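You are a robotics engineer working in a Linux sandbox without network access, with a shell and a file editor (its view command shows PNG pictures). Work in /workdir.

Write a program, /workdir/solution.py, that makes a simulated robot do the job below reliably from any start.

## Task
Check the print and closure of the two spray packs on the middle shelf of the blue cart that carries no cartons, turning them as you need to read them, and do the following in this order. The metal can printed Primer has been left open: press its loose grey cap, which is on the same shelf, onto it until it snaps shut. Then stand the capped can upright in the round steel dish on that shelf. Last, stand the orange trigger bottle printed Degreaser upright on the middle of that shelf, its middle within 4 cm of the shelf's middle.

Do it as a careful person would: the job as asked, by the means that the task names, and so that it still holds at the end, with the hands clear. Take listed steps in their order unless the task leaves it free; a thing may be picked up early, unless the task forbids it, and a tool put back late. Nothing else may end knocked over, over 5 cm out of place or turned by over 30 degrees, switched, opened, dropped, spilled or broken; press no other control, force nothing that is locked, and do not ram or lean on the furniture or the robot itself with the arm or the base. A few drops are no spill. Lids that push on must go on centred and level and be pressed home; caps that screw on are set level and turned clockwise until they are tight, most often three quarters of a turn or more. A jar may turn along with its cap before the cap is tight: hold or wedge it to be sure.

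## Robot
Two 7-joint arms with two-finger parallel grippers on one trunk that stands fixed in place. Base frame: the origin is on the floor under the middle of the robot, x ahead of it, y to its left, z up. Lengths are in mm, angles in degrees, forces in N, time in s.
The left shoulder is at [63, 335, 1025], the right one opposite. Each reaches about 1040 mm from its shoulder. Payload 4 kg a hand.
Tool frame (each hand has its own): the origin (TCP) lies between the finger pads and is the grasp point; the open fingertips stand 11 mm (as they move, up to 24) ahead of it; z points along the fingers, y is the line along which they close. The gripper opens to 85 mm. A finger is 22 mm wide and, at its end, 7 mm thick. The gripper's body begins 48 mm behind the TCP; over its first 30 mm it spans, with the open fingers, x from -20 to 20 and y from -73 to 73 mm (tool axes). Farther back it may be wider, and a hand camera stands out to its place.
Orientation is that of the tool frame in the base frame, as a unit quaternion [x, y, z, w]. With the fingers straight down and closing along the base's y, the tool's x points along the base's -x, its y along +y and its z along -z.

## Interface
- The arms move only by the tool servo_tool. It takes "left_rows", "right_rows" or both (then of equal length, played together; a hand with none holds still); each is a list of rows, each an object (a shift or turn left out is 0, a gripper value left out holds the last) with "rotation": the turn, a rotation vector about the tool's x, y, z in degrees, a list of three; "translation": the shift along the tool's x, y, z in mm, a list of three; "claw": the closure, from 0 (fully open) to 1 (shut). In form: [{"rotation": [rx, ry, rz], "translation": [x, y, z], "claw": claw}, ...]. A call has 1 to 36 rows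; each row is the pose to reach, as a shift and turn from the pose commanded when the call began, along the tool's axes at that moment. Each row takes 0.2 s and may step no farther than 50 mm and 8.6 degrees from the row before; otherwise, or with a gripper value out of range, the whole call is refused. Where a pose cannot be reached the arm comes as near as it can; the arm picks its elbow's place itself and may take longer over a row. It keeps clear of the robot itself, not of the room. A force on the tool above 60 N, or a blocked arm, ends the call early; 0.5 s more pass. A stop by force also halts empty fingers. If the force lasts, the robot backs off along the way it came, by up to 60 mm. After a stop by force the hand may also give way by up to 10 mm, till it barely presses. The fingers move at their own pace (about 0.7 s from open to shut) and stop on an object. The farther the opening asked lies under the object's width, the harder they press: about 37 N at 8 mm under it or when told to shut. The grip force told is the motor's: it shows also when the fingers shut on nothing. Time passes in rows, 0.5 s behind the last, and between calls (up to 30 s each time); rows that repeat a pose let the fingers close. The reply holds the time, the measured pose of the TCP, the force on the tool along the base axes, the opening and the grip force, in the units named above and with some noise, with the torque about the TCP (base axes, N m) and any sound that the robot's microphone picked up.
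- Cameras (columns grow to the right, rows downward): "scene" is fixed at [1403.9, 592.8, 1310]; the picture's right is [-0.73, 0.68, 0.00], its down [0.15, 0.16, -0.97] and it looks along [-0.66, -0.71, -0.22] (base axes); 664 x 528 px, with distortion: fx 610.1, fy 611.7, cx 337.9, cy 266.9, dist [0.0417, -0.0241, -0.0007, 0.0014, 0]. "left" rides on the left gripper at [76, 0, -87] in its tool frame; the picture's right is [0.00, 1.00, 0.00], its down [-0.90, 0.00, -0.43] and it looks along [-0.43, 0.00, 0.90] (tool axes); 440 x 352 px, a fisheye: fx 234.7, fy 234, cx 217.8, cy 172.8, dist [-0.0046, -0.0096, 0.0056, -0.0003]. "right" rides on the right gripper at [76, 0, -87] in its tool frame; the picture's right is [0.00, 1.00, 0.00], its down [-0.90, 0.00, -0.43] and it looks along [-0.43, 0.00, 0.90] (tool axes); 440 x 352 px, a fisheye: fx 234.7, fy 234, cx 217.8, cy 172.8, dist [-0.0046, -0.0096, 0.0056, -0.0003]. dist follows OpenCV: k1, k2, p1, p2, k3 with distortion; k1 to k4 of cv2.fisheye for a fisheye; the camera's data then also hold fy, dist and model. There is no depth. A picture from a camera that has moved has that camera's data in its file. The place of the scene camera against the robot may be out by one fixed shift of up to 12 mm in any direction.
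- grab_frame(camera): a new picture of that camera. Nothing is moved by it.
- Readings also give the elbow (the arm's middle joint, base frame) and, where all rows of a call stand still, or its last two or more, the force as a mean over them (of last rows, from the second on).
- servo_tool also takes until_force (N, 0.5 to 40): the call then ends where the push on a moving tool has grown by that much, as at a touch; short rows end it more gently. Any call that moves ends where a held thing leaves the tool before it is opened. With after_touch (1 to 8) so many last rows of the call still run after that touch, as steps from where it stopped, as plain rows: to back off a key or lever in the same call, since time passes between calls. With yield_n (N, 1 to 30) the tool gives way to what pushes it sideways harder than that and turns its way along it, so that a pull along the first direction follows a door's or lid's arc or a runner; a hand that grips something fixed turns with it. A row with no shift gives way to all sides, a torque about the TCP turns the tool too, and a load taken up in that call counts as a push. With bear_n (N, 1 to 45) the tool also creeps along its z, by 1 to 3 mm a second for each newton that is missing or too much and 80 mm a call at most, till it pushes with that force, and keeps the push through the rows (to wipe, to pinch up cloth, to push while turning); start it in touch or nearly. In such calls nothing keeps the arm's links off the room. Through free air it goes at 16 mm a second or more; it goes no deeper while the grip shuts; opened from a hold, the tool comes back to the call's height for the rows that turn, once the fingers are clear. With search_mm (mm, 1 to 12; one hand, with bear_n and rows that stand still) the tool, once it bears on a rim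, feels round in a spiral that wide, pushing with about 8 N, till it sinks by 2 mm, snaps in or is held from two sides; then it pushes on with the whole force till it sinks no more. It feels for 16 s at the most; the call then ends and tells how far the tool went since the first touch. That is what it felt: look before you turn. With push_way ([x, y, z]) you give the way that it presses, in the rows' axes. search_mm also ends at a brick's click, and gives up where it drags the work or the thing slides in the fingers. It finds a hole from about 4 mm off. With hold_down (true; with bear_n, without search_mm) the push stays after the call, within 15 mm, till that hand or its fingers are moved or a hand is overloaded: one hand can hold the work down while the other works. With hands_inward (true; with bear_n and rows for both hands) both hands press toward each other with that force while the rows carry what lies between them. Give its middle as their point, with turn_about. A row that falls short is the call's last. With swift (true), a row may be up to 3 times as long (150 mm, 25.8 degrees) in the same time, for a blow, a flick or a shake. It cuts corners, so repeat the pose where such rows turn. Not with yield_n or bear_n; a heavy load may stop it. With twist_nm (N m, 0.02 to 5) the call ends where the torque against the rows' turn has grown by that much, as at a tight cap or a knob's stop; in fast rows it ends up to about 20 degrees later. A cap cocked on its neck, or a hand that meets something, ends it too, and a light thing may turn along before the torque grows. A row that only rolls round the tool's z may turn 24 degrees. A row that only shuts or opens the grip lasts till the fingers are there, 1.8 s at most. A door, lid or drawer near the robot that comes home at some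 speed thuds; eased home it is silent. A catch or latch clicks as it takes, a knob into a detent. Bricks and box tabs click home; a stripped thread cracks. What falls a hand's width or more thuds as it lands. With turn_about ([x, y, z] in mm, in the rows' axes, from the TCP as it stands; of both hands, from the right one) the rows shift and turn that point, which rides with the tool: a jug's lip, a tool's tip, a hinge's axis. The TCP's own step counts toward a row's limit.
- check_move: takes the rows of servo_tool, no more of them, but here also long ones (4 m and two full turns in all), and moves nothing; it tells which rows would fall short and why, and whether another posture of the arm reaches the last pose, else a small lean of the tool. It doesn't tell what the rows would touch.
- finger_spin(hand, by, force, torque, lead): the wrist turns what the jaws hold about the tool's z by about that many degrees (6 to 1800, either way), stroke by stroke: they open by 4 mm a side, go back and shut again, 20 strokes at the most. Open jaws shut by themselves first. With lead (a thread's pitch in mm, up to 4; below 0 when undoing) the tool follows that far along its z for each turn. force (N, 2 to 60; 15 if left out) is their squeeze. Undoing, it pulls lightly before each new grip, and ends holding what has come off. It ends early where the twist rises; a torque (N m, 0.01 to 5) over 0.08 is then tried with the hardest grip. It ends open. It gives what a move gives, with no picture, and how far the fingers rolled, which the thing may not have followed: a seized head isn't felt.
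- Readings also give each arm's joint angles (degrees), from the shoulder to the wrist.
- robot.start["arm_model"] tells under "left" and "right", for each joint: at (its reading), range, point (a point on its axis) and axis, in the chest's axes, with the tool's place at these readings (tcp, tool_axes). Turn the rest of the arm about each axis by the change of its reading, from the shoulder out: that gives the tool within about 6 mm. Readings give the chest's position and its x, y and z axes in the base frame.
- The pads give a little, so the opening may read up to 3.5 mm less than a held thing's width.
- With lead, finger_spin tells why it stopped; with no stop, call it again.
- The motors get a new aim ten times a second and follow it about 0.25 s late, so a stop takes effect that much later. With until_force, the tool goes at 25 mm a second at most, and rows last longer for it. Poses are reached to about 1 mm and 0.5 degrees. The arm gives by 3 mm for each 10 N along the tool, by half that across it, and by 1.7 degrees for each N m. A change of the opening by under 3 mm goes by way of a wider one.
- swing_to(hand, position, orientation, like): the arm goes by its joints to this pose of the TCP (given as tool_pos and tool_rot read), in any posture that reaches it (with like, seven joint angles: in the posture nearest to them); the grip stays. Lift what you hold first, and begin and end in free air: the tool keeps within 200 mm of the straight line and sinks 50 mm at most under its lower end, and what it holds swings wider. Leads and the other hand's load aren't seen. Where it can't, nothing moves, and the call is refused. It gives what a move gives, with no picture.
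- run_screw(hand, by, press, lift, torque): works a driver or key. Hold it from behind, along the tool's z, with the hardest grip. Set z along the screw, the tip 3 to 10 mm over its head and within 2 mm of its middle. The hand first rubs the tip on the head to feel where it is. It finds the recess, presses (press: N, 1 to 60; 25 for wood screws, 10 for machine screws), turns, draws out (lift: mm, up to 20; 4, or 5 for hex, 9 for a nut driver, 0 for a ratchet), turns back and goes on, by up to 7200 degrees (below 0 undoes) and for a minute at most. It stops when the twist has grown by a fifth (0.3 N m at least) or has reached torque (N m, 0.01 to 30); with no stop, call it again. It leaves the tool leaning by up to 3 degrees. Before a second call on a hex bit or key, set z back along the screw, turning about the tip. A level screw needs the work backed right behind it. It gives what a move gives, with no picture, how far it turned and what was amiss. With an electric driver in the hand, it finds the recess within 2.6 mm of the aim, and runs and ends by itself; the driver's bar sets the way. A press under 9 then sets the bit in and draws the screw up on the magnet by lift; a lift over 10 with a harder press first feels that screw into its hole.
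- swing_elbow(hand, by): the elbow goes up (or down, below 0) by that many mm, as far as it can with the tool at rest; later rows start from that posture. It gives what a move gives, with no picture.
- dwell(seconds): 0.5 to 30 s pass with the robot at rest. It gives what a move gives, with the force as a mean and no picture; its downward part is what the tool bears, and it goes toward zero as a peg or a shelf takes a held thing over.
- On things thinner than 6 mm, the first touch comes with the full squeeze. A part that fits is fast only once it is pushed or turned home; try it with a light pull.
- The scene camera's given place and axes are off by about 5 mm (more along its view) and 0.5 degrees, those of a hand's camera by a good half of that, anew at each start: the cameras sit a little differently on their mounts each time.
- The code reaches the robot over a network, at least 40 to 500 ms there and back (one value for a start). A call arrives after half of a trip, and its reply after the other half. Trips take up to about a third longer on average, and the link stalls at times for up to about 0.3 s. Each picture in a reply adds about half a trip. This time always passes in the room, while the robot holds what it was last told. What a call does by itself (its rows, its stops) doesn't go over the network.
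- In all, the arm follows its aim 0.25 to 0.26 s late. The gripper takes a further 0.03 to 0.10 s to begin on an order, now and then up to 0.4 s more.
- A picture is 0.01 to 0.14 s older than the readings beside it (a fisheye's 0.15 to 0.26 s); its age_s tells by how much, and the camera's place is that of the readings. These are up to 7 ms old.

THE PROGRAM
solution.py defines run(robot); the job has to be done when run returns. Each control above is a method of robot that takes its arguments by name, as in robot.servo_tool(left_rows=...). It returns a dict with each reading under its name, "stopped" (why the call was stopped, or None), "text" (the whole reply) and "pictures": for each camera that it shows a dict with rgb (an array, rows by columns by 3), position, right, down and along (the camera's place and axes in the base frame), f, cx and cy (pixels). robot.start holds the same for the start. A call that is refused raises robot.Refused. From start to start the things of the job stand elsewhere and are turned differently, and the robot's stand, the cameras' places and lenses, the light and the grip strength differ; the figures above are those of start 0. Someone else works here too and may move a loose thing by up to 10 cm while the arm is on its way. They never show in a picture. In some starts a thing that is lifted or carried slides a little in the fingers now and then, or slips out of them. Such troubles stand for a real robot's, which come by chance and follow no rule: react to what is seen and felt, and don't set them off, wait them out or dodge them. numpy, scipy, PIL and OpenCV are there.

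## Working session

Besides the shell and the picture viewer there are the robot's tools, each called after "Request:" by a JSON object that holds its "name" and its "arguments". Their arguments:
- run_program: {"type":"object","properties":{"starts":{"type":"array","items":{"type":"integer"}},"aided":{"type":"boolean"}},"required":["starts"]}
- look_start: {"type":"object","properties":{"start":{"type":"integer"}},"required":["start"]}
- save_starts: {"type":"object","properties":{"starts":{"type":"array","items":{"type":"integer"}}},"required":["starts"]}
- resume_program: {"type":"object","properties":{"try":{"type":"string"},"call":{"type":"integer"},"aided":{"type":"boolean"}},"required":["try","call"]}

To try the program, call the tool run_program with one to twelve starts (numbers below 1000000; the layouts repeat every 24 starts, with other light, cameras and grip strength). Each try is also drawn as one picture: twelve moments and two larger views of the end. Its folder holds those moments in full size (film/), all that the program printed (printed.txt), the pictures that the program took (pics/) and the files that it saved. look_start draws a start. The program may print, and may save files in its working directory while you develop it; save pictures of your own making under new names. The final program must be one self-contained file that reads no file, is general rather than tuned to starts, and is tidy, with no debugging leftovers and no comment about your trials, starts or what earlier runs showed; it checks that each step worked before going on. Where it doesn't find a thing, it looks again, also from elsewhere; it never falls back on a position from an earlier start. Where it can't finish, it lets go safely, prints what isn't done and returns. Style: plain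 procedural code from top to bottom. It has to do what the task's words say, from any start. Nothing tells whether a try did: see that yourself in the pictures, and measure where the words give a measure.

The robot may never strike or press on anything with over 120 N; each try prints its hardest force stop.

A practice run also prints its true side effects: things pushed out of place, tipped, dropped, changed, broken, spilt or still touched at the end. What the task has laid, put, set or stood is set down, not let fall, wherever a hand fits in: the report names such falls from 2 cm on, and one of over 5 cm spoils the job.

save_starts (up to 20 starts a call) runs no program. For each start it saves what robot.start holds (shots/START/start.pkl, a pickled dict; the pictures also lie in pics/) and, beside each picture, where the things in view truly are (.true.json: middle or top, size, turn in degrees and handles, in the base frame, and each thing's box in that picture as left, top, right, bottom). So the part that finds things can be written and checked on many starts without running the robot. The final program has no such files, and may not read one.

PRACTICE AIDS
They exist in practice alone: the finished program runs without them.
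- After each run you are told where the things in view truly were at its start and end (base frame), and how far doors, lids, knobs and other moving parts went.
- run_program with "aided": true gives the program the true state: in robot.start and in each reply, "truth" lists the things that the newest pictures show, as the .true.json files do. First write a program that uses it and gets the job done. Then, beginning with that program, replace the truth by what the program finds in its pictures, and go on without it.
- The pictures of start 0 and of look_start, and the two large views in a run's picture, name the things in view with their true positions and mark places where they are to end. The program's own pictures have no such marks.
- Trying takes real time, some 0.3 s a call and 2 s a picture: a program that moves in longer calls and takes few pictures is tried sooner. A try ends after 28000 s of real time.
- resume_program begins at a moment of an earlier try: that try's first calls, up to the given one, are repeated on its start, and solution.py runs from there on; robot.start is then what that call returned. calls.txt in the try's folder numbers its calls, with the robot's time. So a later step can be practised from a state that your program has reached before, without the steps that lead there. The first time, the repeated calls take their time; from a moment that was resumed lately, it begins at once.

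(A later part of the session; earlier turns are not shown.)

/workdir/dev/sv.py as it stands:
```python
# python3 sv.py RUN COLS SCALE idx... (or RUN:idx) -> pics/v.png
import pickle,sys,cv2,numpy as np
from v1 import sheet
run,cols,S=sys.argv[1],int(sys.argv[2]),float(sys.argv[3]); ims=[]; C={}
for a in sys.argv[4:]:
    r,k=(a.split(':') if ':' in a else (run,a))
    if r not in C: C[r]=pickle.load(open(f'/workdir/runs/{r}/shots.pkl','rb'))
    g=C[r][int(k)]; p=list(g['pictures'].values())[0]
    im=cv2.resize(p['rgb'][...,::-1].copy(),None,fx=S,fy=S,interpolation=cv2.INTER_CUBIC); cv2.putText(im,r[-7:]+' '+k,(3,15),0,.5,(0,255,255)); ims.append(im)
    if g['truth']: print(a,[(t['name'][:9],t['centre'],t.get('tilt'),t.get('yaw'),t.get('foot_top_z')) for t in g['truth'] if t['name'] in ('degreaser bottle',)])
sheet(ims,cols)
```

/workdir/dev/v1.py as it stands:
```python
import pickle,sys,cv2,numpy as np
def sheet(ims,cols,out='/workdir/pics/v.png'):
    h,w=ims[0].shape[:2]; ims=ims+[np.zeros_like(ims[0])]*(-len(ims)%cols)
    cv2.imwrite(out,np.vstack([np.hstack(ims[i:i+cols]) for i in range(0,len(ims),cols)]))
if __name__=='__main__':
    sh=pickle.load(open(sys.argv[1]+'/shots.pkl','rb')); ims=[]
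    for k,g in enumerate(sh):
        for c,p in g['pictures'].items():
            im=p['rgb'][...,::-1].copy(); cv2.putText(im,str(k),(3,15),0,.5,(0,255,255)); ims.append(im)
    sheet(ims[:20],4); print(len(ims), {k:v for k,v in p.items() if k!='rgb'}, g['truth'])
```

Request:
{"name": "run_program", "arguments": {"starts": [48,50,53,55,60,65], "aided": true}}

```text
start 48: the program ran to its end; ended at 88 s after 45 calls; force stops 0; side effects: none; picture: runs/022_start48/film.png
truly, at the start (base frame, mm): spray can middle [736.0, -17.0, 974.0], turned -90.0 degrees; dish top [764.0, -154.0, 899.0], turned -90.0 degrees; degreaser bottle middle [919.0, 108.0, 997.0], turned -90.0 degrees; left blue cart middle shelf top [884.0, -42.0, 885.0], turned -100.0 degrees
truly, at the end (base frame, mm): spray can middle [736.0, -17.0, 974.0], turned -90.0 degrees; dish top [764.0, -154.0, 899.0], turned -90.0 degrees; degreaser bottle middle [919.0, 108.0, 997.0], turned -90.0 degrees; left blue cart middle shelf top [884.0, -42.0, 885.0], turned -100.0 degrees; lid middle [736.0, -18.0, 1059.0], turned -85.0 degrees; steel parts dish middle [764.0, -154.0, 906.0], turned -90.0 degrees; degreaser bottle trigger middle [919.0, 139.0, 1065.0], turned to -0.0 degrees (shut 0.0, open 20.0); left blue cart middle [884.0, -42.0, 702.0], turned -100.0 degrees
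truly, parts that move: degreaser bottle trigger turns from 0 (shut) to 20 (open) degrees: -0 at the start, -0 to -0 on the way, -0 at the end
Traceback (most recent call last):
  File "solution.py", line 1100, in run
    try: _run(_Robot(robot))
         ~~~~^^^^^^^^^^^^^^^
  File "solution.py", line 1114, in _run
    face_the_cart(job); survey(job); cap_the_can(job); survey(job); stand_can_in_dish(job); survey(job)
                                     ~~~~~~~~~~~^^^^^
  File "solution.py", line 943, in cap_the_can
    press_home(job)
    ~~~~~~~~~~^^^^^
  File "solution.py", line 906, in press_home
    raise Trouble("the cap did not snap")
<run_path>.Trouble: the cap did not snap

start 50: the program ran to its end; ended at 235 s after 126 calls; force stops 0; side effects: cart is still touched; picture: runs/022_start50/film.png
truly, at the start (base frame, mm): spray can middle [787.0, -89.0, 974.0], turned -90.0 degrees; dish top [815.0, -225.0, 899.0], turned -90.0 degrees; degreaser bottle middle [970.0, 37.0, 997.0], turned -90.0 degrees; left blue cart middle shelf top [935.0, -114.0, 885.0], turned -100.0 degrees
truly, at the end (base frame, mm): spray can middle [817.0, -224.0, 988.0], turned -90.0 degrees; dish top [815.0, -226.0, 899.0], turned -90.0 degrees; degreaser bottle middle [988.0, 18.0, 997.0], turned -98.0 degrees; left blue cart middle shelf top [935.0, -114.0, 885.0], turned -100.0 degrees; degreaser bottle trigger middle [992.0, 48.0, 1065.0], turned to -0.0 degrees (shut 0.0, open 20.0); left blue cart middle [935.0, -114.0, 702.0], turned -100.0 degrees; steel parts dish middle [815.0, -226.0, 906.0], turned -90.0 degrees; lid middle [817.0, -224.0, 1072.0], turned -89.0 degrees
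truly, parts that move: degreaser bottle trigger turns from 0 (shut) to 20 (open) degrees: -0 at the start, -0 to -0 on the way, -0 at the end
   try: _run(_Robot(robot))
         ~~~~^^^^^^^^^^^^^^^
  File "solution.py", line 1125, in _run
    travel(job, backed(grip_spot(place, yaw, G), STAND_OFF)); p, t = pic(job, 'standoff')
    ~~~~~~^^^^^^^^^^^^^^^^^^^^^^^^^^^^^^^^^^^^^^^^^^^^^^^^^^
  File "solution.py", line 608, in travel
    move(job, free_way(job, goal), step)
    ~~~~^^^^^^^^^^^^^^^^^^^^^^^^^^^^^^^^
  File "solution.py", line 459, in move
    raise Trouble("a move ended early: " + stopped)
<run_path>.Trouble: a move ended early: stopped in row 3 (right hand): the arm was blocked; the commanded pose is now the measured one

start 53: the program ran to its end; ended at 216 s after 142 calls; force stops 0; side effects: none; picture: runs/022_start53/film.png
truly, at the start (base frame, mm): spray can middle [822.0, -17.0, 974.0], turned -90.0 degrees; dish top [850.0, -154.0, 899.0], turned -90.0 degrees; degreaser bottle middle [1005.0, 108.0, 997.0], turned -90.0 degrees; left blue cart middle shelf top [970.0, -42.0, 885.0], turned -100.0 degrees
truly, at the end (base frame, mm): spray can middle [852.0, -154.0, 988.0], turned -108.0 degrees; dish top [850.0, -153.0, 899.0], turned -90.0 degrees; degreaser bottle middle [994.0, 66.0, 997.0], turned -87.0 degrees; degreaser bottle trigger middle [992.0, 97.0, 1065.0], turned to -0.0 degrees (shut 0.0, open 20.0); left blue cart middle [971.0, -42.0, 702.0], turned -100.0 degrees; steel parts dish middle [850.0, -153.0, 906.0], turned -90.0 degrees; lid middle [852.0, -154.0, 1072.0], turned -107.0 degrees
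truly, parts that move: degreaser bottle trigger turns from 0 (shut) to 20 (open) degrees: -0 at the start, -0 to -0 on the way, -0 at the end

start 55: the program ran to its end; ended at 202 s after 108 calls; force stops 0; side effects: none; picture: runs/022_start55/film.png
truly, at the start (base frame, mm): spray can middle [666.0, -17.0, 974.0], turned -90.0 degrees; dish top [694.0, -153.0, 899.0], turned -90.0 degrees; degreaser bottle middle [849.0, 109.0, 997.0], turned -90.0 degrees; left blue cart middle shelf top [814.0, -42.0, 885.0], turned -100.0 degrees; lid middle [679.0, 100.0, 911.0], turned -90.0 degrees
truly, at the end (base frame, mm): spray can middle [694.0, -152.0, 988.0], turned -96.0 degrees; dish top [694.0, -154.0, 899.0], turned -90.0 degrees; degreaser bottle middle [853.0, 109.0, 997.0], turned -91.0 degrees; left blue cart middle shelf top [814.0, -42.0, 885.0], turned -100.0 degrees; degreaser bottle trigger middle [853.0, 140.0, 1065.0], turned to -0.0 degrees (shut 0.0, open 20.0); left blue cart middle [814.0, -42.0, 702.0], turned -100.0 degrees; steel parts dish middle [694.0, -154.0, 906.0], turned -90.0 degrees; lid middle [694.0, -152.0, 1072.0], turned -94.0 degrees
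truly, parts that move: degreaser bottle trigger turns from 0 (shut) to 20 (open) degrees: -0 at the start, -0 to -0 on the way, -0 at the end
Traceback (most recent call last):
  File "solution.py", line 1100, in run
    try: _run(_Robot(robot))
         ~~~~^^^^^^^^^^^^^^^
  File "solution.py", line 1125, in _run
    travel(job, backed(grip_spot(place, yaw, G), STAND_OFF)); p, t = pic(job, 'standoff')
    ~~~~~~^^^^^^^^^^^^^^^^^^^^^^^^^^^^^^^^^^^^^^^^^^^^^^^^^^
  File "solution.py", line 608, in travel
    move(job, free_way(job, goal), step)
              ~~~~~~~~^^^^^^^^^^^
  File "solution.py", line 603, in free_way
    raise Trouble("there is no free way")
<run_path>.Trouble: there is no free way

start 60: the program ran to its end; ended at 271 s after 145 calls; force stops 0; side effects: none; picture: runs/022_start60/film.png
truly, at the start (base frame, mm): spray can middle [787.0, -160.0, 974.0], turned -90.0 degrees; dish top [815.0, -297.0, 899.0], turned -90.0 degrees; degreaser bottle middle [970.0, -35.0, 997.0], turned -90.0 degrees; left blue cart middle shelf top [935.0, -185.0, 885.0], turned -100.0 degrees
truly, at the end (base frame, mm): spray can middle [814.0, -295.0, 988.0], turned -96.0 degrees; degreaser bottle middle [970.0, -52.0, 997.0], turned -93.0 degrees; left blue cart middle shelf top [935.0, -185.0, 885.0], turned -100.0 degrees; degreaser bottle trigger middle [972.0, -21.0, 1065.0], turned to -0.0 degrees (shut 0.0, open 20.0); steel parts dish middle [815.0, -297.0, 906.0], turned -90.0 degrees; lid middle [814.0, -295.0, 1072.0], turned -91.0 degrees; left blue cart middle [935.0, -185.0, 702.0], turned -100.0 degrees
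truly, parts that move: degreaser bottle trigger turns from 0 (shut) to 20 (open) degrees: -0 at the start, -0 to -0 on the way, -0 at the end

start 65: the program ran to its end; ended at 109 s after 60 calls; force stops 0; side effects: primer is still touched; primer/cap is still touched; picture: runs/022_start65/film.png
truly, at the start (base frame, mm): spray can middle [787.0, 133.0, 974.0], turned -90.0 degrees; dish top [815.0, -4.0, 899.0], turned -90.0 degrees; degreaser bottle middle [970.0, 258.0, 997.0], turned -90.0 degrees; left blue cart middle shelf top [935.0, 108.0, 885.0], turned -100.0 degrees
truly, at the end (base frame, mm): spray can middle [794.0, 133.0, 975.0], turned -90.0 degrees; degreaser bottle middle [970.0, 258.0, 997.0], turned -90.0 degrees; left blue cart middle shelf top [935.0, 108.0, 885.0], turned -100.0 degrees; lid middle [794.0, 131.0, 1058.0], turned -84.0 degrees; steel parts dish middle [815.0, -4.0, 906.0], turned -90.0 degrees; degreaser bottle trigger middle [970.0, 289.0, 1065.0], turned to -0.0 degrees (shut 0.0, open 20.0); left blue cart middle [935.0, 108.0, 702.0], turned -100.0 degrees
truly, parts that move: degreaser bottle trigger turns from 0 (shut) to 20 (open) degrees: -0 at the start, -0 to -0 on the way, -0 at the end
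an(job); survey(job); stand_can_in_dish(job); survey(job)
                                                                    ~~~~~~~~~~~~~~~~~^^^^^
  File "solution.py", line 952, in stand_can_in_dish
    pick_up(job, "can", CAN_GRIP, [dish_floor(job)], [CAN_GRIP], ["can"])
    ~~~~~~~^^^^^^^^^^^^^^^^^^^^^^^^^^^^^^^^^^^^^^^^^^^^^^^^^^^^^^^^^^^^^^
  File "solution.py", line 832, in pick_up
    lift(job)
    ~~~~^^^^^
  File "solution.py", line 802, in lift
    raise Trouble(f"the {job.held} has slid too far through the fingers")
<run_path>.Trouble: the can has slid too far through the fingers
```

```bash
cd /workdir && for s in 50 53 55 60; do echo "#### $s"; grep "costs\|==\|leant" runs/022_start$s/log.txt | cut -c1-190; done
```

```text
#### 50
costs left {-36: 950, -30: 9999, -24: 9999, -18: 9999, -12: 9999, -6: 572, 0: 207, 6: 257, 12: 328, 18: 420, 24: 848, 30: 9999, 36: 9999, 42: 9999, 48: 9999}
costs right {-36: 9999, -30: 9999, -24: 9999, -18: 9999, -12: 9999, -6: 9999, 0: 9999, 6: 556, 12: 406, 18: 343, 24: 303, 30: 287, 36: 295, 42: 335, 48: 421}
===== variant 0 30.0
   == standoff inhand [ 81.9  -0.  -78.7] theta -21 z 885.0 tilt 0 F [-0.1 -0.3 -0.8] o 85.2 0.0 pic 29
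   == near inhand [ 41.6   0.1 -72.3] theta -21 z 885.0 tilt 0 F [ 0.1  0.7 -0.1] o 85.2 0.1 pic 30
   == around inhand [  1.2   0.7 -67.1] theta -21 z 885.0 tilt 0 F [ 0.5 -0.1 -0.5] o 85.2 0.1 pic 31
   == shut inhand [  0.9   0.1 -67. ] theta -22 z 885.0 tilt 0 F [0.1 0.2 0.7] o 79.0 40.0 pic 32
   == lifted inhand [  2.3  -1.  -67.2] theta -21 z 885.0 tilt 1 F [-0.7  0.9 -2.4] o 79.0 41.0 pic 33
   == carried inhand [  1.9   0.3 -67.3] theta -22 z 885.0 tilt 1 F [ 0.3  0.1 -0.2] o 79.0 40.0 pic 34
   == waited inhand [  2.    0.3 -67.3] theta -22 z 885.0 tilt 1 F [ 0.  -1.   0.4] o 79.0 40.5 pic 35
   == slack inhand [  4.   -2.9 -68.7] theta -27 z 885.0 tilt 0 F [ 0.7 -1.   0.3] o 82.1 0.3 pic 36
   == reshut inhand [  5.9   0.3 -68.6] theta -26 z 885.0 tilt 0 F [ 0.1 -1.4  0.1] o 76.9 40.4 pic 37
   == relifted inhand [  6.3  -0.  -68.7] theta -26 z 885.0 tilt 1 F [-0.8  0.2 -4.6] o 76.9 40.7 pic 38
   == touch inhand [  5.8   0.  -68.5] theta -26 z 885.0 tilt 0 F [-0.2 -0.4 -0.4] o 76.9 40.7 pic 39
   == open inhand [  4.8  -0.  -69.2] theta -26 z 885.0 tilt 0 F [-0.2  1.1  0.1] o 85.0 0.0 pic 40
   == left inhand [ 88.8  -0.8 -81.5] theta -26 z 885.0 tilt 0 F [-0.3 -0.6  0.4] o 85.0 0.2 pic 41
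===== variant 8 38.0
   == standoff inhand [ 83.1   0.3 -76.8] theta -34 z 885.0 tilt 0 F [-0.5 -0.5  0.6] o 85.0 0.0 pic 42
   == near inhand [ 41.3   0.8 -71.8] theta -34 z 885.0 tilt 0 F [ 1.  -0.5  0.4] o 85.0 0.1 pic 43
   == around inhand [ -1.3   2.9 -65.9] theta -34 z 885.0 tilt 0 F [0.8 0.1 0. ] o 85.0 0.0 pic 44
   == shut inhand [ -1.1   0.4 -66.7] theta -37 z 885.0 tilt 0 F [-0.6  1.5  1. ] o 74.8 40.7 pic 45
   == lifted inhand [  0.2  -0.3 -67. ] theta -37 z 885.0 tilt 1 F [ 0.2 -0.3 -4.2] o 74.8 40.8 pic 46
   == carried inhand [ -0.5   0.  -66.7] theta -37 z 885.0 tilt 1 F [-1.2 -0.3 -3.5] o 74.8 40.6 pic 47
   == waited inhand [ -0.1   0.1 -66.9] theta -37 z 885.0 tilt 1 F [-0.1  0.2 -4. ] o 74.8 40.6 pic 48
   == touch inhand [  0.1  -0.4 -66.7] theta -37 z 885.0 tilt 1 F [ 0.3  0.3 -1.1] o 74.8 41.2 pic 49
   == open inhand [ -0.7   0.3 -66.8] theta -37 z 885.0 tilt 0 F [-0.1  0.2 -0.2] o 85.2 0.0 pic 50
   == left inhand [ 82.9   0.6 -81.5] theta -37 z 885.0 tilt 0 F [-0.4  0.2  0.9] o 85.2 0.2 pic 51
===== variant 16 46.0
126 t235 r <module>/travel [-27.   71.  965.1  46.6   8.2] F [-0.3  0.6  0. ] o 85.2 0.1 q [-10  74 -49  63  46 -18   8] stopped in row 3 (right hand): the arm was blocked; the commanded pos
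#### 53
costs left {-36: 9999, -30: 9999, -24: 9999, -18: 9999, -12: 9999, -6: 592, 0: 281, 6: 312, 12: 366, 18: 442, 24: 938, 30: 9999, 36: 9999, 42: 9999, 48: 9999}
costs right {-36: 9999, -30: 9999, -24: 9999, -18: 9999, -12: 9999, -6: 9999, 0: 9999, 6: 9999, 12: 9999, 18: 9999, 24: 9999, 30: 9999, 36: 9999, 42: 9999, 48: 9999}
===== variant 0 0.0
   == standoff inhand [ 76.4  -2.  -77.1] theta 9 z 885.0 tilt 0 F [ 0.8 -0.3 -0.3] o 85.2 0.0 pic 29
   == near inhand [ 41.6   0.1 -70.9] theta 9 z 885.0 tilt 0 F [-0.2  0.2 -1.3] o 85.2 0.0 pic 30
   == around inhand [  0.7   0.2 -65.5] theta 9 z 885.0 tilt 0 F [0.1 0.6 0.3] o 85.2 0.0 pic 31
   == shut inhand [  0.8  -0.1 -65.5] theta 9 z 885.0 tilt 0 F [-0.5 -0.1  0.2] o 79.6 36.4 pic 32
   == lifted inhand [  1.1  -0.  -65.8] theta 8 z 885.0 tilt 1 F [ 0.1 -1.  -4.1] o 79.6 36.3 pic 33
   == carried inhand [  1.4  -0.4 -65.9] theta 9 z 885.0 tilt 1 F [-0.1 -0.1  0.5] o 79.6 36.4 pic 34
   == waited inhand [  1.5   0.7 -65.9] theta 9 z 885.0 tilt 1 F [0.4 0.6 0.2] o 79.6 36.6 pic 35
   == slack inhand [  0.8   1.7 -66.2] theta 7 z 885.0 tilt 0 F [ 0.2  2.6 -0.1] o 81.7 0.8 pic 36
   == reshut inhand [  2.3   0.1 -66.9] theta 7 z 885.0 tilt 0 F [-1.7  0.1  0.8] o 79.7 37.3 pic 37
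   == relifted inhand [  2.3  -0.1 -66.9] theta 7 z 885.0 tilt 1 F [-0.1 -0.3 -3.4] o 79.7 37.4 pic 38
   == touch inhand [  2.8  -0.1 -67.1] theta 7 z 885.0 tilt 1 F [-0.2 -0.2 -4. ] o 79.7 36.9 pic 39
   == open inhand [  1.8  -0.3 -67.4] theta 8 z 885.0 tilt 0 F [ 0.1 -0.2 -0.5] o 85.2 0.0 pic 40
   == left inhand [ 86.1  -0.  -81.7] theta 8 z 885.0 tilt 0 F [-0.6  0.3 -0.1] o 85.2 0.0 pic 41
===== variant 8 -7.999999999999998
   == standoff inhand [ 84.9   0.1 -77.8] theta 15 z 885.0 tilt 0 F [ 0.3  0.8 -0.1] o 85.2 0.1 pic 42
   == near inhand [ 41.9  -0.2 -71.1] theta 15 z 885.0 tilt 0 F [0.1 0.  0. ] o 85.2 0.0 pic 43
   == around inhand [  0.2  -0.  -65.7] theta 15 z 885.0 tilt 0 F [ 0.7 -0.4  0.5] o 85.2 0.1 pic 44
   == shut inhand [  0.4  -0.2 -66.2] theta 15 z 885.0 tilt 0 F [ 0.2 -0.4  0.2] o 79.3 36.2 pic 45
   == lifted inhand [  0.1   0.3 -66.6] theta 14 z 885.0 tilt 1 F [ 0.2  0.1 -4.3] o 79.3 36.6 pic 46
   == carried inhand [ -0.1  -0.2 -66.4] theta 14 z 885.0 tilt 1 F [-0.5  0.2 -4.5] o 79.3 36.3 pic 47
   == waited inhand [  0.7   0.6 -66.4] theta 15 z 885.0 tilt 1 F [ 1.2 -0.2 -4.8] o 79.3 36.4 pic 48
   == touch inhand [ -0.4   0.2 -66.5] theta 15 z 885.0 tilt 1 F [ 0.3  1.  -0.3] o 79.3 36.3 pic 49
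   == open inhand [ -1.    1.  -67.2] theta 15 z 885.0 tilt 0 F [-0.1  1.   0.7] o 85.3 0.0 pic 50
   == left inhand [ 83.6   0.3 -80.5] theta 15 z 885.0 tilt 0 F [0.1 0.1 0. ] o 85.3 0.1 pic 51
===== variant 16 -15.999999999999998
   == standoff inhand [ 84.4   0.6 -77.7] theta 23 z 885.0 tilt 0 F [0.6 0.4 0.2] o 85.3 0.1 pic 52
   == near inhand [ 41.5   0.3 -71.4] theta 23 z 885.0 tilt 0 F [-0.5 -0.1 -0.6] o 85.3 0.2 pic 53
121 t192 l _run_code/<module> [  3.8 101.7 950.  -15.6   8.3] F [ 0.1 -0.3  0.1] o 85.3 0.1 q [ -2  78 -43  48  24 -16  21]  {'the left forearm leant on something, up to 9 N': '', 'stops so 
   == around inhand [  0.7   1.7 -65. ] theta 24 z 885.0 tilt 0 F [ 0.1 -0.3  0.1] o 85.3 0.1 pic 54
123 t193 l <module>/set_opening [  4.1 102.8 950.3 -15.6   8.4] F [-0.2  1.7  0.8] o 78.0 36.0 q [ -2  78 -43  48  24 -16  20]  {'the left forearm leant on something, up to 13 N': '', 'stops
   == shut inhand [  2.    0.1 -65.3] theta 24 z 885.0 tilt 0 F [-0.2  1.7  0.8] o 78.0 36.0 pic 55
125 t195 l _run_code/<module> [  2.2 104.1 950.3 -15.5   9.2] F [-0.9 -0.9 -3. ] o 78.0 36.1 q [ -1  78 -42  48  23 -15  20]  {'the left forearm leant on something, up to 19 N': '', 'stops s
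   == lifted inhand [  1.5   0.3 -65.3] theta 24 z 885.0 tilt 0 F [-0.9 -0.9 -3. ] o 78.0 36.1 pic 56
127 t197 l _run_code/<module> [ -4.4  73.3 950.3 -15.2   8.9] F [0.6 0.1 0.5] o 78.0 36.7 q [  2  76 -36  50  16 -19  22] stopped in row 6 (left hand): the force on the tool changed by as mu
   == carried inhand [  1.3   0.3 -65.3] theta 23 z 885.0 tilt 0 F [0.6 0.1 0.5] o 78.0 36.7 pic 57
   == waited inhand [  1.5  -0.2 -65.4] theta 23 z 885.0 tilt 0 F [ 0.7  0.7 -0.3] o 78.0 36.3 pic 58
   == slack inhand [  0.4   2.5 -66.9] theta 28 z 885.0 tilt 0 F [ 1.1  1.6 -0.3] o 80.7 0.5 pic 59
   == reshut inhand [  1.9   0.7 -67.1] theta 28 z 885.0 tilt 0 F [1.3 1.9 1.9] o 76.5 36.8 pic 60
   == relifted inhand [  2.2   0.5 -67.5] theta 28 z 885.0 tilt 1 F [-0.3  0.3 -6.2] o 76.5 36.6 pic 61
   == touch inhand [  2.    0.2 -67. ] theta 28 z 885.0 tilt 0 F [ 0.7 -0.1 -1.2] o 76.6 36.6 pic 62
   == open inhand [  3.    0.4 -67.2] theta 28 z 885.0 tilt 0 F [0.5 0.1 0.6] o 85.2 0.0 pic 63
   == left inhand [ 87.    0.4 -80.6] theta 28 z 885.0 tilt 0 F [-0.4  0.1  0.6] o 85.2 0.1 pic 64
#### 55
costs left {-36: 9999, -30: 9999, -24: 9999, -18: 9999, -12: 9999, -6: 262, 0: 0, 6: 0, 12: 0, 18: 0, 24: 0, 30: 0, 36: 93, 42: 246, 48: 431}
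costs right {-36: 9999, -30: 9999, -24: 9999, -18: 9999, -12: 9999, -6: 845, 0: 359, 6: 236, 12: 128, 18: 38, 24: 0, 30: 0, 36: 0, 42: 7, 48: 38}
===== variant 0 0.0
   == standoff inhand [ 80.1  -1.7 -77.1] theta 9 z 885.0 tilt 0 F [1.  0.8 0.3] o 85.2 0.0 pic 29
   == near inhand [ 42.   -0.1 -71.9] theta 9 z 885.0 tilt 0 F [ 1.3  0.4 -1.1] o 85.2 0.0 pic 30
   == around inhand [ -0.1  -0.  -65.7] theta 9 z 885.0 tilt 0 F [0.3 0.3 0.1] o 85.2 0.1 pic 31
   == shut inhand [  0.2   0.3 -66.1] theta 10 z 885.0 tilt 0 F [-0.1 -2.1  1.4] o 80.3 24.6 pic 32
   == lifted inhand [  0.8  -0.3 -65.7] theta 10 z 900.0 tilt 0 F [-0.4  0.  -4.6] o 80.3 25.1 pic 33
   == carried inhand [ -0.4  -0.7 -83.6] theta 8 z 885.0 tilt 0 F [ 0.4 -1.4  1.3] o 81.1 0.1 pic 34
   == waited inhand [  1.    0.5 -83.1] theta 10 z 885.0 tilt 0 F [ 0.7 -2.5  2.6] o 79.1 24.4 pic 35
   == slack inhand [  1.4  -0.7 -81.9] theta 9 z 885.0 tilt 0 F [-1.  -1.6  0. ] o 82.0 0.7 pic 36
   == reshut inhand [  2.6  -0.2 -82.1] theta 9 z 885.0 tilt 0 F [-0.6 -1.1  0.2] o 79.3 24.0 pic 37
   == relifted inhand [  2.5   0.1 -82.2] theta 9 z 898.0 tilt 0 F [ 0.2  0.1 -5.5] o 79.3 24.6 pic 38
   == touch inhand [  2.4  -0.1 -82.1] theta 9 z 885.0 tilt 0 F [ 1.2  0.3 -3.8] o 79.3 24.6 pic 39
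   == open inhand [  3.3  -0.1 -82.2] theta 9 z 885.0 tilt 0 F [ 0.  -0.9 -0.4] o 85.2 0.0 pic 40
   == left inhand [ 87.7   0.6 -95. ] theta 9 z 885.0 tilt 0 F [ 0.8  0.  -0.7] o 85.2 0.0 pic 41
===== variant 8 -8.000000000000002
#### 60
costs left {-36: 9999, -30: 9999, -24: 9999, -18: 9999, -12: 9999, -6: 408, 0: 330, 6: 394, 12: 513, 18: 9999, 24: 9999, 30: 9999, 36: 9999, 42: 9999, 48: 9999}
costs right {-36: 9999, -30: 9999, -24: 9999, -18: 9999, -12: 9999, -6: 619, 0: 364, 6: 272, 12: 199, 18: 149, 24: 123, 30: 121, 36: 144, 42: 199, 48: 309}
===== variant 0 24.0
   == standoff inhand [ 90.1   3.  -78. ] theta -14 z 885.0 tilt 0 F [0.3 0.  0.2] o 85.4 0.1 pic 29
   == near inhand [ 41.2   0.3 -72.1] theta -15 z 885.0 tilt 0 F [0.  0.1 0. ] o 85.4 0.1 pic 30
   == around inhand [ -1.1   0.8 -65.7] theta -15 z 885.0 tilt 0 F [-1.2 -0.4 -0.1] o 85.4 0.1 pic 31
   == shut inhand [ -0.8   0.3 -66. ] theta -15 z 885.0 tilt 0 F [-1.  -0.2 -0.1] o 79.8 32.9 pic 32
   == lifted inhand [ -0.1  -0.2 -66.5] theta -15 z 885.0 tilt 1 F [ 0.3 -0.1 -6.1] o 79.8 33.0 pic 33
   == carried inhand [  0.5  -0.1 -66.6] theta -15 z 885.0 tilt 1 F [-0.5 -0.3 -4.6] o 79.8 32.5 pic 34
   == waited inhand [  0.5  -0.2 -66.2] theta -15 z 885.0 tilt 1 F [-0.6  0.  -4.1] o 79.8 32.9 pic 35
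   == slack inhand [ -4.4  -1.6 -98.4] theta -16 z 885.0 tilt 0 F [ 0.1  0.  -0.3] o 81.8 0.0 pic 36
   == reshut inhand [ -2.9   0.2 -96.2] theta -15 z 885.0 tilt 0 F [ 0.  -2.5  0.6] o 76.0 32.8 pic 37
   == relifted inhand [ -3.1   0.1 -96.9] theta -16 z 885.0 tilt 1 F [ 0.   0.5 -5.9] o 76.0 33.1 pic 38
   == touch inhand [ -3.8   0.3 -96.6] theta -15 z 885.0 tilt 0 F [ 0.6 -0.7 -0.7] o 76.0 32.7 pic 39
   == open inhand [ -3.6   0.1 -96.7] theta -15 z 885.0 tilt 0 F [ 0.3 -0.7  0.1] o 85.0 0.1 pic 40
   == left inhand [  80.6   -0.1 -107.8] theta -15 z 885.0 tilt 0 F [ 0.7  0.3 -0.4] o 85.0 0.1 pic 41
===== variant 8 32.0
   == standoff inhand [ 83.7  -0.7 -79.1] theta -23 z 885.0 tilt 0 F [-0.1 -0.2  0.3] o 85.0 0.1 pic 42
   == near inhand [ 41.2  -0.7 -71.7] theta -23 z 885.0 tilt 0 F [ 0.6  0.  -0.9] o 85.0 0.1 pic 43
   == around inhand [ -0.2  -0.2 -65.4] theta -23 z 885.0 tilt 0 F [-0.9  0.5 -0.5] o 85.0 0.1 pic 44
   == shut inhand [ -0.1  -0.2 -65.8] theta -23 z 885.0 tilt 0 F [ 0.2  0.5 -0.3] o 77.8 32.2 pic 45
   == lifted inhand [  1.1  -0.6 -66.4] theta -23 z 886.0 tilt 1 F [ 0.1 -0.5 -4.5] o 77.8 32.6 pic 46
   == carried inhand [ -0.1  -0.1 -66.2] theta -24 z 899.0 tilt 0 F [ 0.5 -0.1 -5.7] o 77.8 33.2 pic 47
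   == waited inhand [ -0.2   0.1 -66.2] theta -23 z 900.0 tilt 0 F [ 0.  -0.1 -5.6] o 77.8 31.9 pic 48
   == touch inhand [  0.3   0.4 -66. ] theta -23 z 885.0 tilt 0 F [-1.   0.1 -4.1] o 77.8 33.0 pic 49
   == open inhand [  0.4   0.6 -64.9] theta -23 z 885.0 tilt 0 F [0.2 0.4 0.3] o 85.2 0.0 pic 50
   == left inhand [ 85.2   0.4 -76.3] theta -23 z 885.0 tilt 0 F [-0.2  0.6  0.2] o 85.2 0.1 pic 51
===== variant 16 40.0
   == standoff inhand [ 85.3  -0.4 -78.2] theta -31 z 885.0 tilt 0 F [1.  0.2 0.7] o 85.2 0.1 pic 52
   == near inhand [ 41.   -0.5 -72.3] theta -31 z 885.0 tilt 0 F [-0.6  0.5  1. ] o 85.2 0.2 pic 53
   == around inhand [ -1.    0.5 -66.9] theta -31 z 885.0 tilt 0 F [ 0.2 -0.7  0.5] o 85.2 0.0 pic 54
   == shut inhand [ -0.9   0.5 -67.1] theta -31 z 885.0 tilt 0 F [-0.4  0.8 -0.2] o 75.7 32.5 pic 55
   == lifted inhand [ -0.6  -0.6 -65.4] theta -31 z 903.0 tilt 0 F [-0.8  0.2 -5.6] o 75.7 32.3 pic 56
   == carried inhand [ -1.2   0.6 -67.5] theta -31 z 901.0 tilt 0 F [ 0.4 -0.1 -5. ] o 75.7 31.9 pic 57
   == waited inhand [ -1.7   0.2 -67.4] theta -31 z 900.0 tilt 0 F [ 1.   0.8 -5.4] o 75.7 32.5 pic 58
   == slack inhand [ -2.4   0.8 -84.9] theta -32 z 885.0 tilt 0 F [-0.4  0.7  0.3] o 78.0 0.0 pic 59
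   == reshut inhand [ -1.7   0.2 -83.6] theta -33 z 885.0 tilt 0 F [-1.6  2.9  0.3] o 74.8 32.5 pic 60
   == relifted inhand [ -1.7  -0.3 -83.2] theta -33 z 891.0 tilt 1 F [ 0.3 -0.2 -4.3] o 74.8 33.0 pic 61
   == touch inhand [ -1.8   0.1 -83.5] theta -33 z 885.0 tilt 0 F [ 0.9  0.5 -4. ] o 74.8 32.6 pic 62
   == open inhand [ -1.6  -0.1 -83.5] theta -33 z 885.0 tilt 0 F [-0.6  0.8  0.3] o 84.8 0.0 pic 63
   == left inhand [ 82.2   0.5 -96.3] theta -33 z 885.0 tilt 0 F [ 0.5  0.9 -0.1] o 84.8 0.1 pic 64
```

```bash
cd /workdir && echo 48; tail -62 runs/022_start48/log.txt | head -50| grep -v "pic \|inhand" | cut -c1-170 | sed 's/q \[[^]]*\]//'; echo 65; tail -48 runs/022_start65/log.txt | head -34 | grep -v "pic " | cut -c1-170 | sed 's/q \[[^]]*\]//'
```

```text
48
      stance left cap 399 [-188.5  118.9  885.     0. ] yaw 0 0.1s
      stance right cap 375 [-188.5  118.9  885.     0. ] yaw 0 0.1s
      stance left cap 0 [-147.    -3.5 1032.     0. ] yaw 0 0.1s
      stance right cap 0 [-147.    -3.5 1032.     0. ] yaw 0 0.1s
25 t54 l close_in/travel [-275.3  116.9  925.3    0.7    3.3] F [-0.2 -0.4 -0.2] o 85.3 0.0   
      fit can [-143.3   -4.2  885.     0. ] 0.59 err [ 6.8 -3.1  0.   0. ]
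      fit bottle [ 11.6 147.  885.  103.2] 0.59 err [ 1.8  1.4  0.  13.2]
      fit cap [-185.8  119.1  885.     0. ] 0.68 err [ 1.7 -0.1  0.   0. ]
27 t57 l pick_up/close_in [-229.5  118.5  923.1    0.7    3.2] F [-0.7 -0.5 -0.3] o 85.3 0.0   
      fit cap [-189.4  118.2  885.     0. ] 0.68 err [-1.9 -1.1  0.   0. ]
29 t59 l pick_up/close_in [-191.1  117.5  920.9    0.7    3.2] F [-0.7 -0.3 -0.3] o 85.3 0.0   
      fit cap [-188.7  117.7  885.     0. ] 0.64 err [-1.2 -1.5  0.   0. ]
31 t61 l close_in/set_opening [-191.2  117.4  921.     0.7    3.2] F [ 0.2  0.9 -0.2] o 64.7 27.9   
      hold [  2.5   0.  -36.    9.3] err [-1.5  0.1  0.   0. ]
32 t62 l pick_up/lift [-191.2  117.1  941.4    0.7    3.2] F [ 0.2 -1.  -1.1] o 64.7 28.1   
      hold [  2.5  -0.  -36.3   9.3] err [-2.5 -0.3  0.1  0. ]
      stance left cap 0 [-143.3   -4.2 1032.     0. ] yaw 0 0.1s
34 t65 l cap_the_can/travel [-230.5   -5.3  984.6    0.7    3.2] F [ 0.1 -0.2  0.3] o 64.7 28.0   
      hold [  2.5   0.  -36.    9.3] err [-1.5  0.1  0.6  0. ]
      fit can [-151.3   -1.5  885.     0. ] 0.60 err [-1.2 -0.5  0.   0. ]
      fit bottle [  7.4 146.2 885.   86.4] 0.55 err [-2.4  0.5  0.  -3.6]
37 t68 l <module>/cap_the_can [-230.3   -6.  1102.1    0.8   -8.1] F [-0.7  0.4  1. ] o 64.6 27.4   
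      TRUE cap [-225.3   -6.2 1058. ] yaw 0.0 tilt 12.0
38 t73 l <module>/cap_the_can [-153.7   -2.  1080.7    0.9    3.2] F [ 0.   0.2 -0.9] o 64.6 26.7   
      TRUE cap [-159.1   -1.7 1039. ] yaw 0.0 tilt 3.0
39 t75 l <module>/cap_the_can [-153.    -1.6 1077.8    0.9    2.8] F [ 0.4 -0.2  0.2] o 64.6 27.5  stopped in row 4 (left hand): the force 
      TRUE cap [-159.1   -1.7 1036. ] yaw 0.0 tilt 3.0
      hold [  2.5   0.  -45.    9.3] err [ 8.6  0.1 -3.2  0. ]
41 t78 l cap_the_can/press_home [-151.7   -1.1 1073.4    1.1    2.1] F [ 2.2 -0.2 20.4] o 64.6 27.2   
      TRUE cap [-157.2   -1.3 1030. ] yaw 0.0 tilt 4.0
42 t80 l cap_the_can/press_home [-151.4   -1.  1072.9    1.2    1.4] F [ 4.1  0.1 27.8] o 64.6 27.4   
43 t83 l cap_the_can/press_home [-153.8   -1.7 1074.6    0.9    3.1] F [1.5 0.5 0.6] o 64.6 27.2   
44 t84 l let_go/set_opening [-154.    -2.  1074.3    0.9    3.1] F [-0.2 -0.4  0.2] o 85.1 0.0   
      TRUE can [-150.1   -1.1  885. ] yaw 0.0 tilt 0.0
45 t88 l press_home/let_go [-239.4   -3.7 1079.2    0.9    3.1] F [-0.1 -0.1  0.4] o 85.1 0.0   
Traceback (most recent call last):
  File "solution.py", line 1100, in run
65
48 t93 l press_home/let_go [-236.8   -1.2 1073.1    0.3    3.1] F [-0.5  0.1 -0.2] o 85.0 0.1   
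49 t95 l survey/travel [-331.1   -2.1 1047.7    0.2   25.2] F [ 0.2 -0.5 -1.2] o 85.0 0.1   
      cart [934.4 110.    0.   -9.2] 0.62
      fit can [-150.1    0.5  885.     0. ] 0.61 err [-0.9  1.4  0.   0. ]
      fit bottle [ 12.9 148.1 885.   91.5] 0.63 err [3.  2.5 0.  1.5]
      fit dish [ -98.6 -128.8  885.     0. ] 0.64 err [0.1 2.3 0.  0. ]
      stance left can 139 [-150.1    0.5  885.     0. ] yaw 0 0.1s
      stance right can 149 [-150.1    0.5  885.     0. ] yaw 18 0.1s
      stance left can 54 [ -98.6 -128.8  899.     0. ] yaw -6 0.1s
      stance right can 54 [ -98.6 -128.8  899.     0. ] yaw -6 0.1s
51 t98 l close_in/travel [-231.2   -0.9  981.     0.8    5.5] F [-0.2 -1.2  0.6] o 85.0 0.0   
      fit can [-153.7   -0.   885.     0. ] 0.52 err [-4.6  0.9  0.   0. ]
      fit bottle [ 10.9 146.8 885.  101.1] 0.62 err [ 1.1  1.2  0.  11.1]
      fit dish [-100.1 -128.2  885.     0. ] 0.57 err [-1.4  3.   0.   0. ]
53 t101 l pick_up/close_in [-192.    -0.   977.1    0.8    5.5] F [ 0.2 -0.7 -0.1] o 85.0 0.1   
      fit can [-153.1   -0.5  885.     0. ] 0.51 err [-4.   0.4  0.   0. ]
55 t104 l pick_up/close_in [-150.1   -0.3  974.     0.8    5.5] F [ 0.6  0.6 -0.4] o 85.0 0.1   
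56 t105 l close_in/settle [-148.2   -1.1  972.9    0.7    4.8] F [-0.8 -0.1 -0.4] o 85.0 0.2   
      fit can [-151.3   -1.1  885.     0. ] 0.53 err [-2.2 -0.2  0.   0. ]
58 t106 l close_in/set_opening [-148.3   -1.2  972.9    0.7    4.9] F [-0.1  0.   0.2] o 65.1 32.5   
      hold [ -3.    0.  -87.9   9.3] err [-2.2 -0.3  0.   0. ]
59 t109 l pick_up/lift [-148.5   -1.1 1038.1    0.8    4.9] F [-0.7  0.7  0.1] o 65.5 31.6   
      TRUE cap [-142.9   -1.8 1032. ] yaw 0.0 tilt 1.0
      inhand 0.25
      inhand 0.43
      hold [   5.    -0.  -152.4    9.3] err [-0.2 -1.2  0.7  0. ]
Traceback (most recent call last):
  File "solution.py", line 1100, in run
    try: _run(_Robot(robot))
```

```bash
cd /workdir && grep -l "leant" runs/*/log.txt; grep -h "leant" runs/01[2-7]*/log.txt | cut -c1-220 | head; tail -22 runs/022_start50/log.txt | head -8 | cut -c1-260; cd dev; python3 sv.py 022_start60 3 1.2 29 30 31 32 37 40 >/dev/null
```

```text
runs/021_start53/log.txt
runs/021_start57/log.txt
runs/022_start50/log.txt
runs/022_start53/log.txt
   pic 50 call 123
   == open inhand [ -0.7   0.3 -66.8] theta -37 z 885.0 tilt 0 F [-0.1  0.2 -0.2] o 85.2 0.0 pic 50
124 t232 r _run_code/<module> [-34.6  78.4 966.5  38.9   8.9] F [-0.4  0.2  0.9] o 85.2 0.2 q [  0  66 -31  69  20 -28  13]  
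   pic 51 call 125
   == left inhand [ 82.9   0.6 -81.5] theta -37 z 885.0 tilt 0 F [-0.4  0.2  0.9] o 85.2 0.2 pic 51
      stance right bottle 366 [ 29.6 130.9 885.   82. ] yaw 24 0.1s
===== variant 16 46.0
126 t235 r <module>/travel [-27.   71.  965.1  46.6   8.2] F [-0.3  0.6  0. ] o 85.2 0.1 q [-10  74 -49  63  46 -18   8] stopped in row 3 (right hand): the arm was blocked; the commanded pose is now the measured one {'the right forearm leant on something, up t
```

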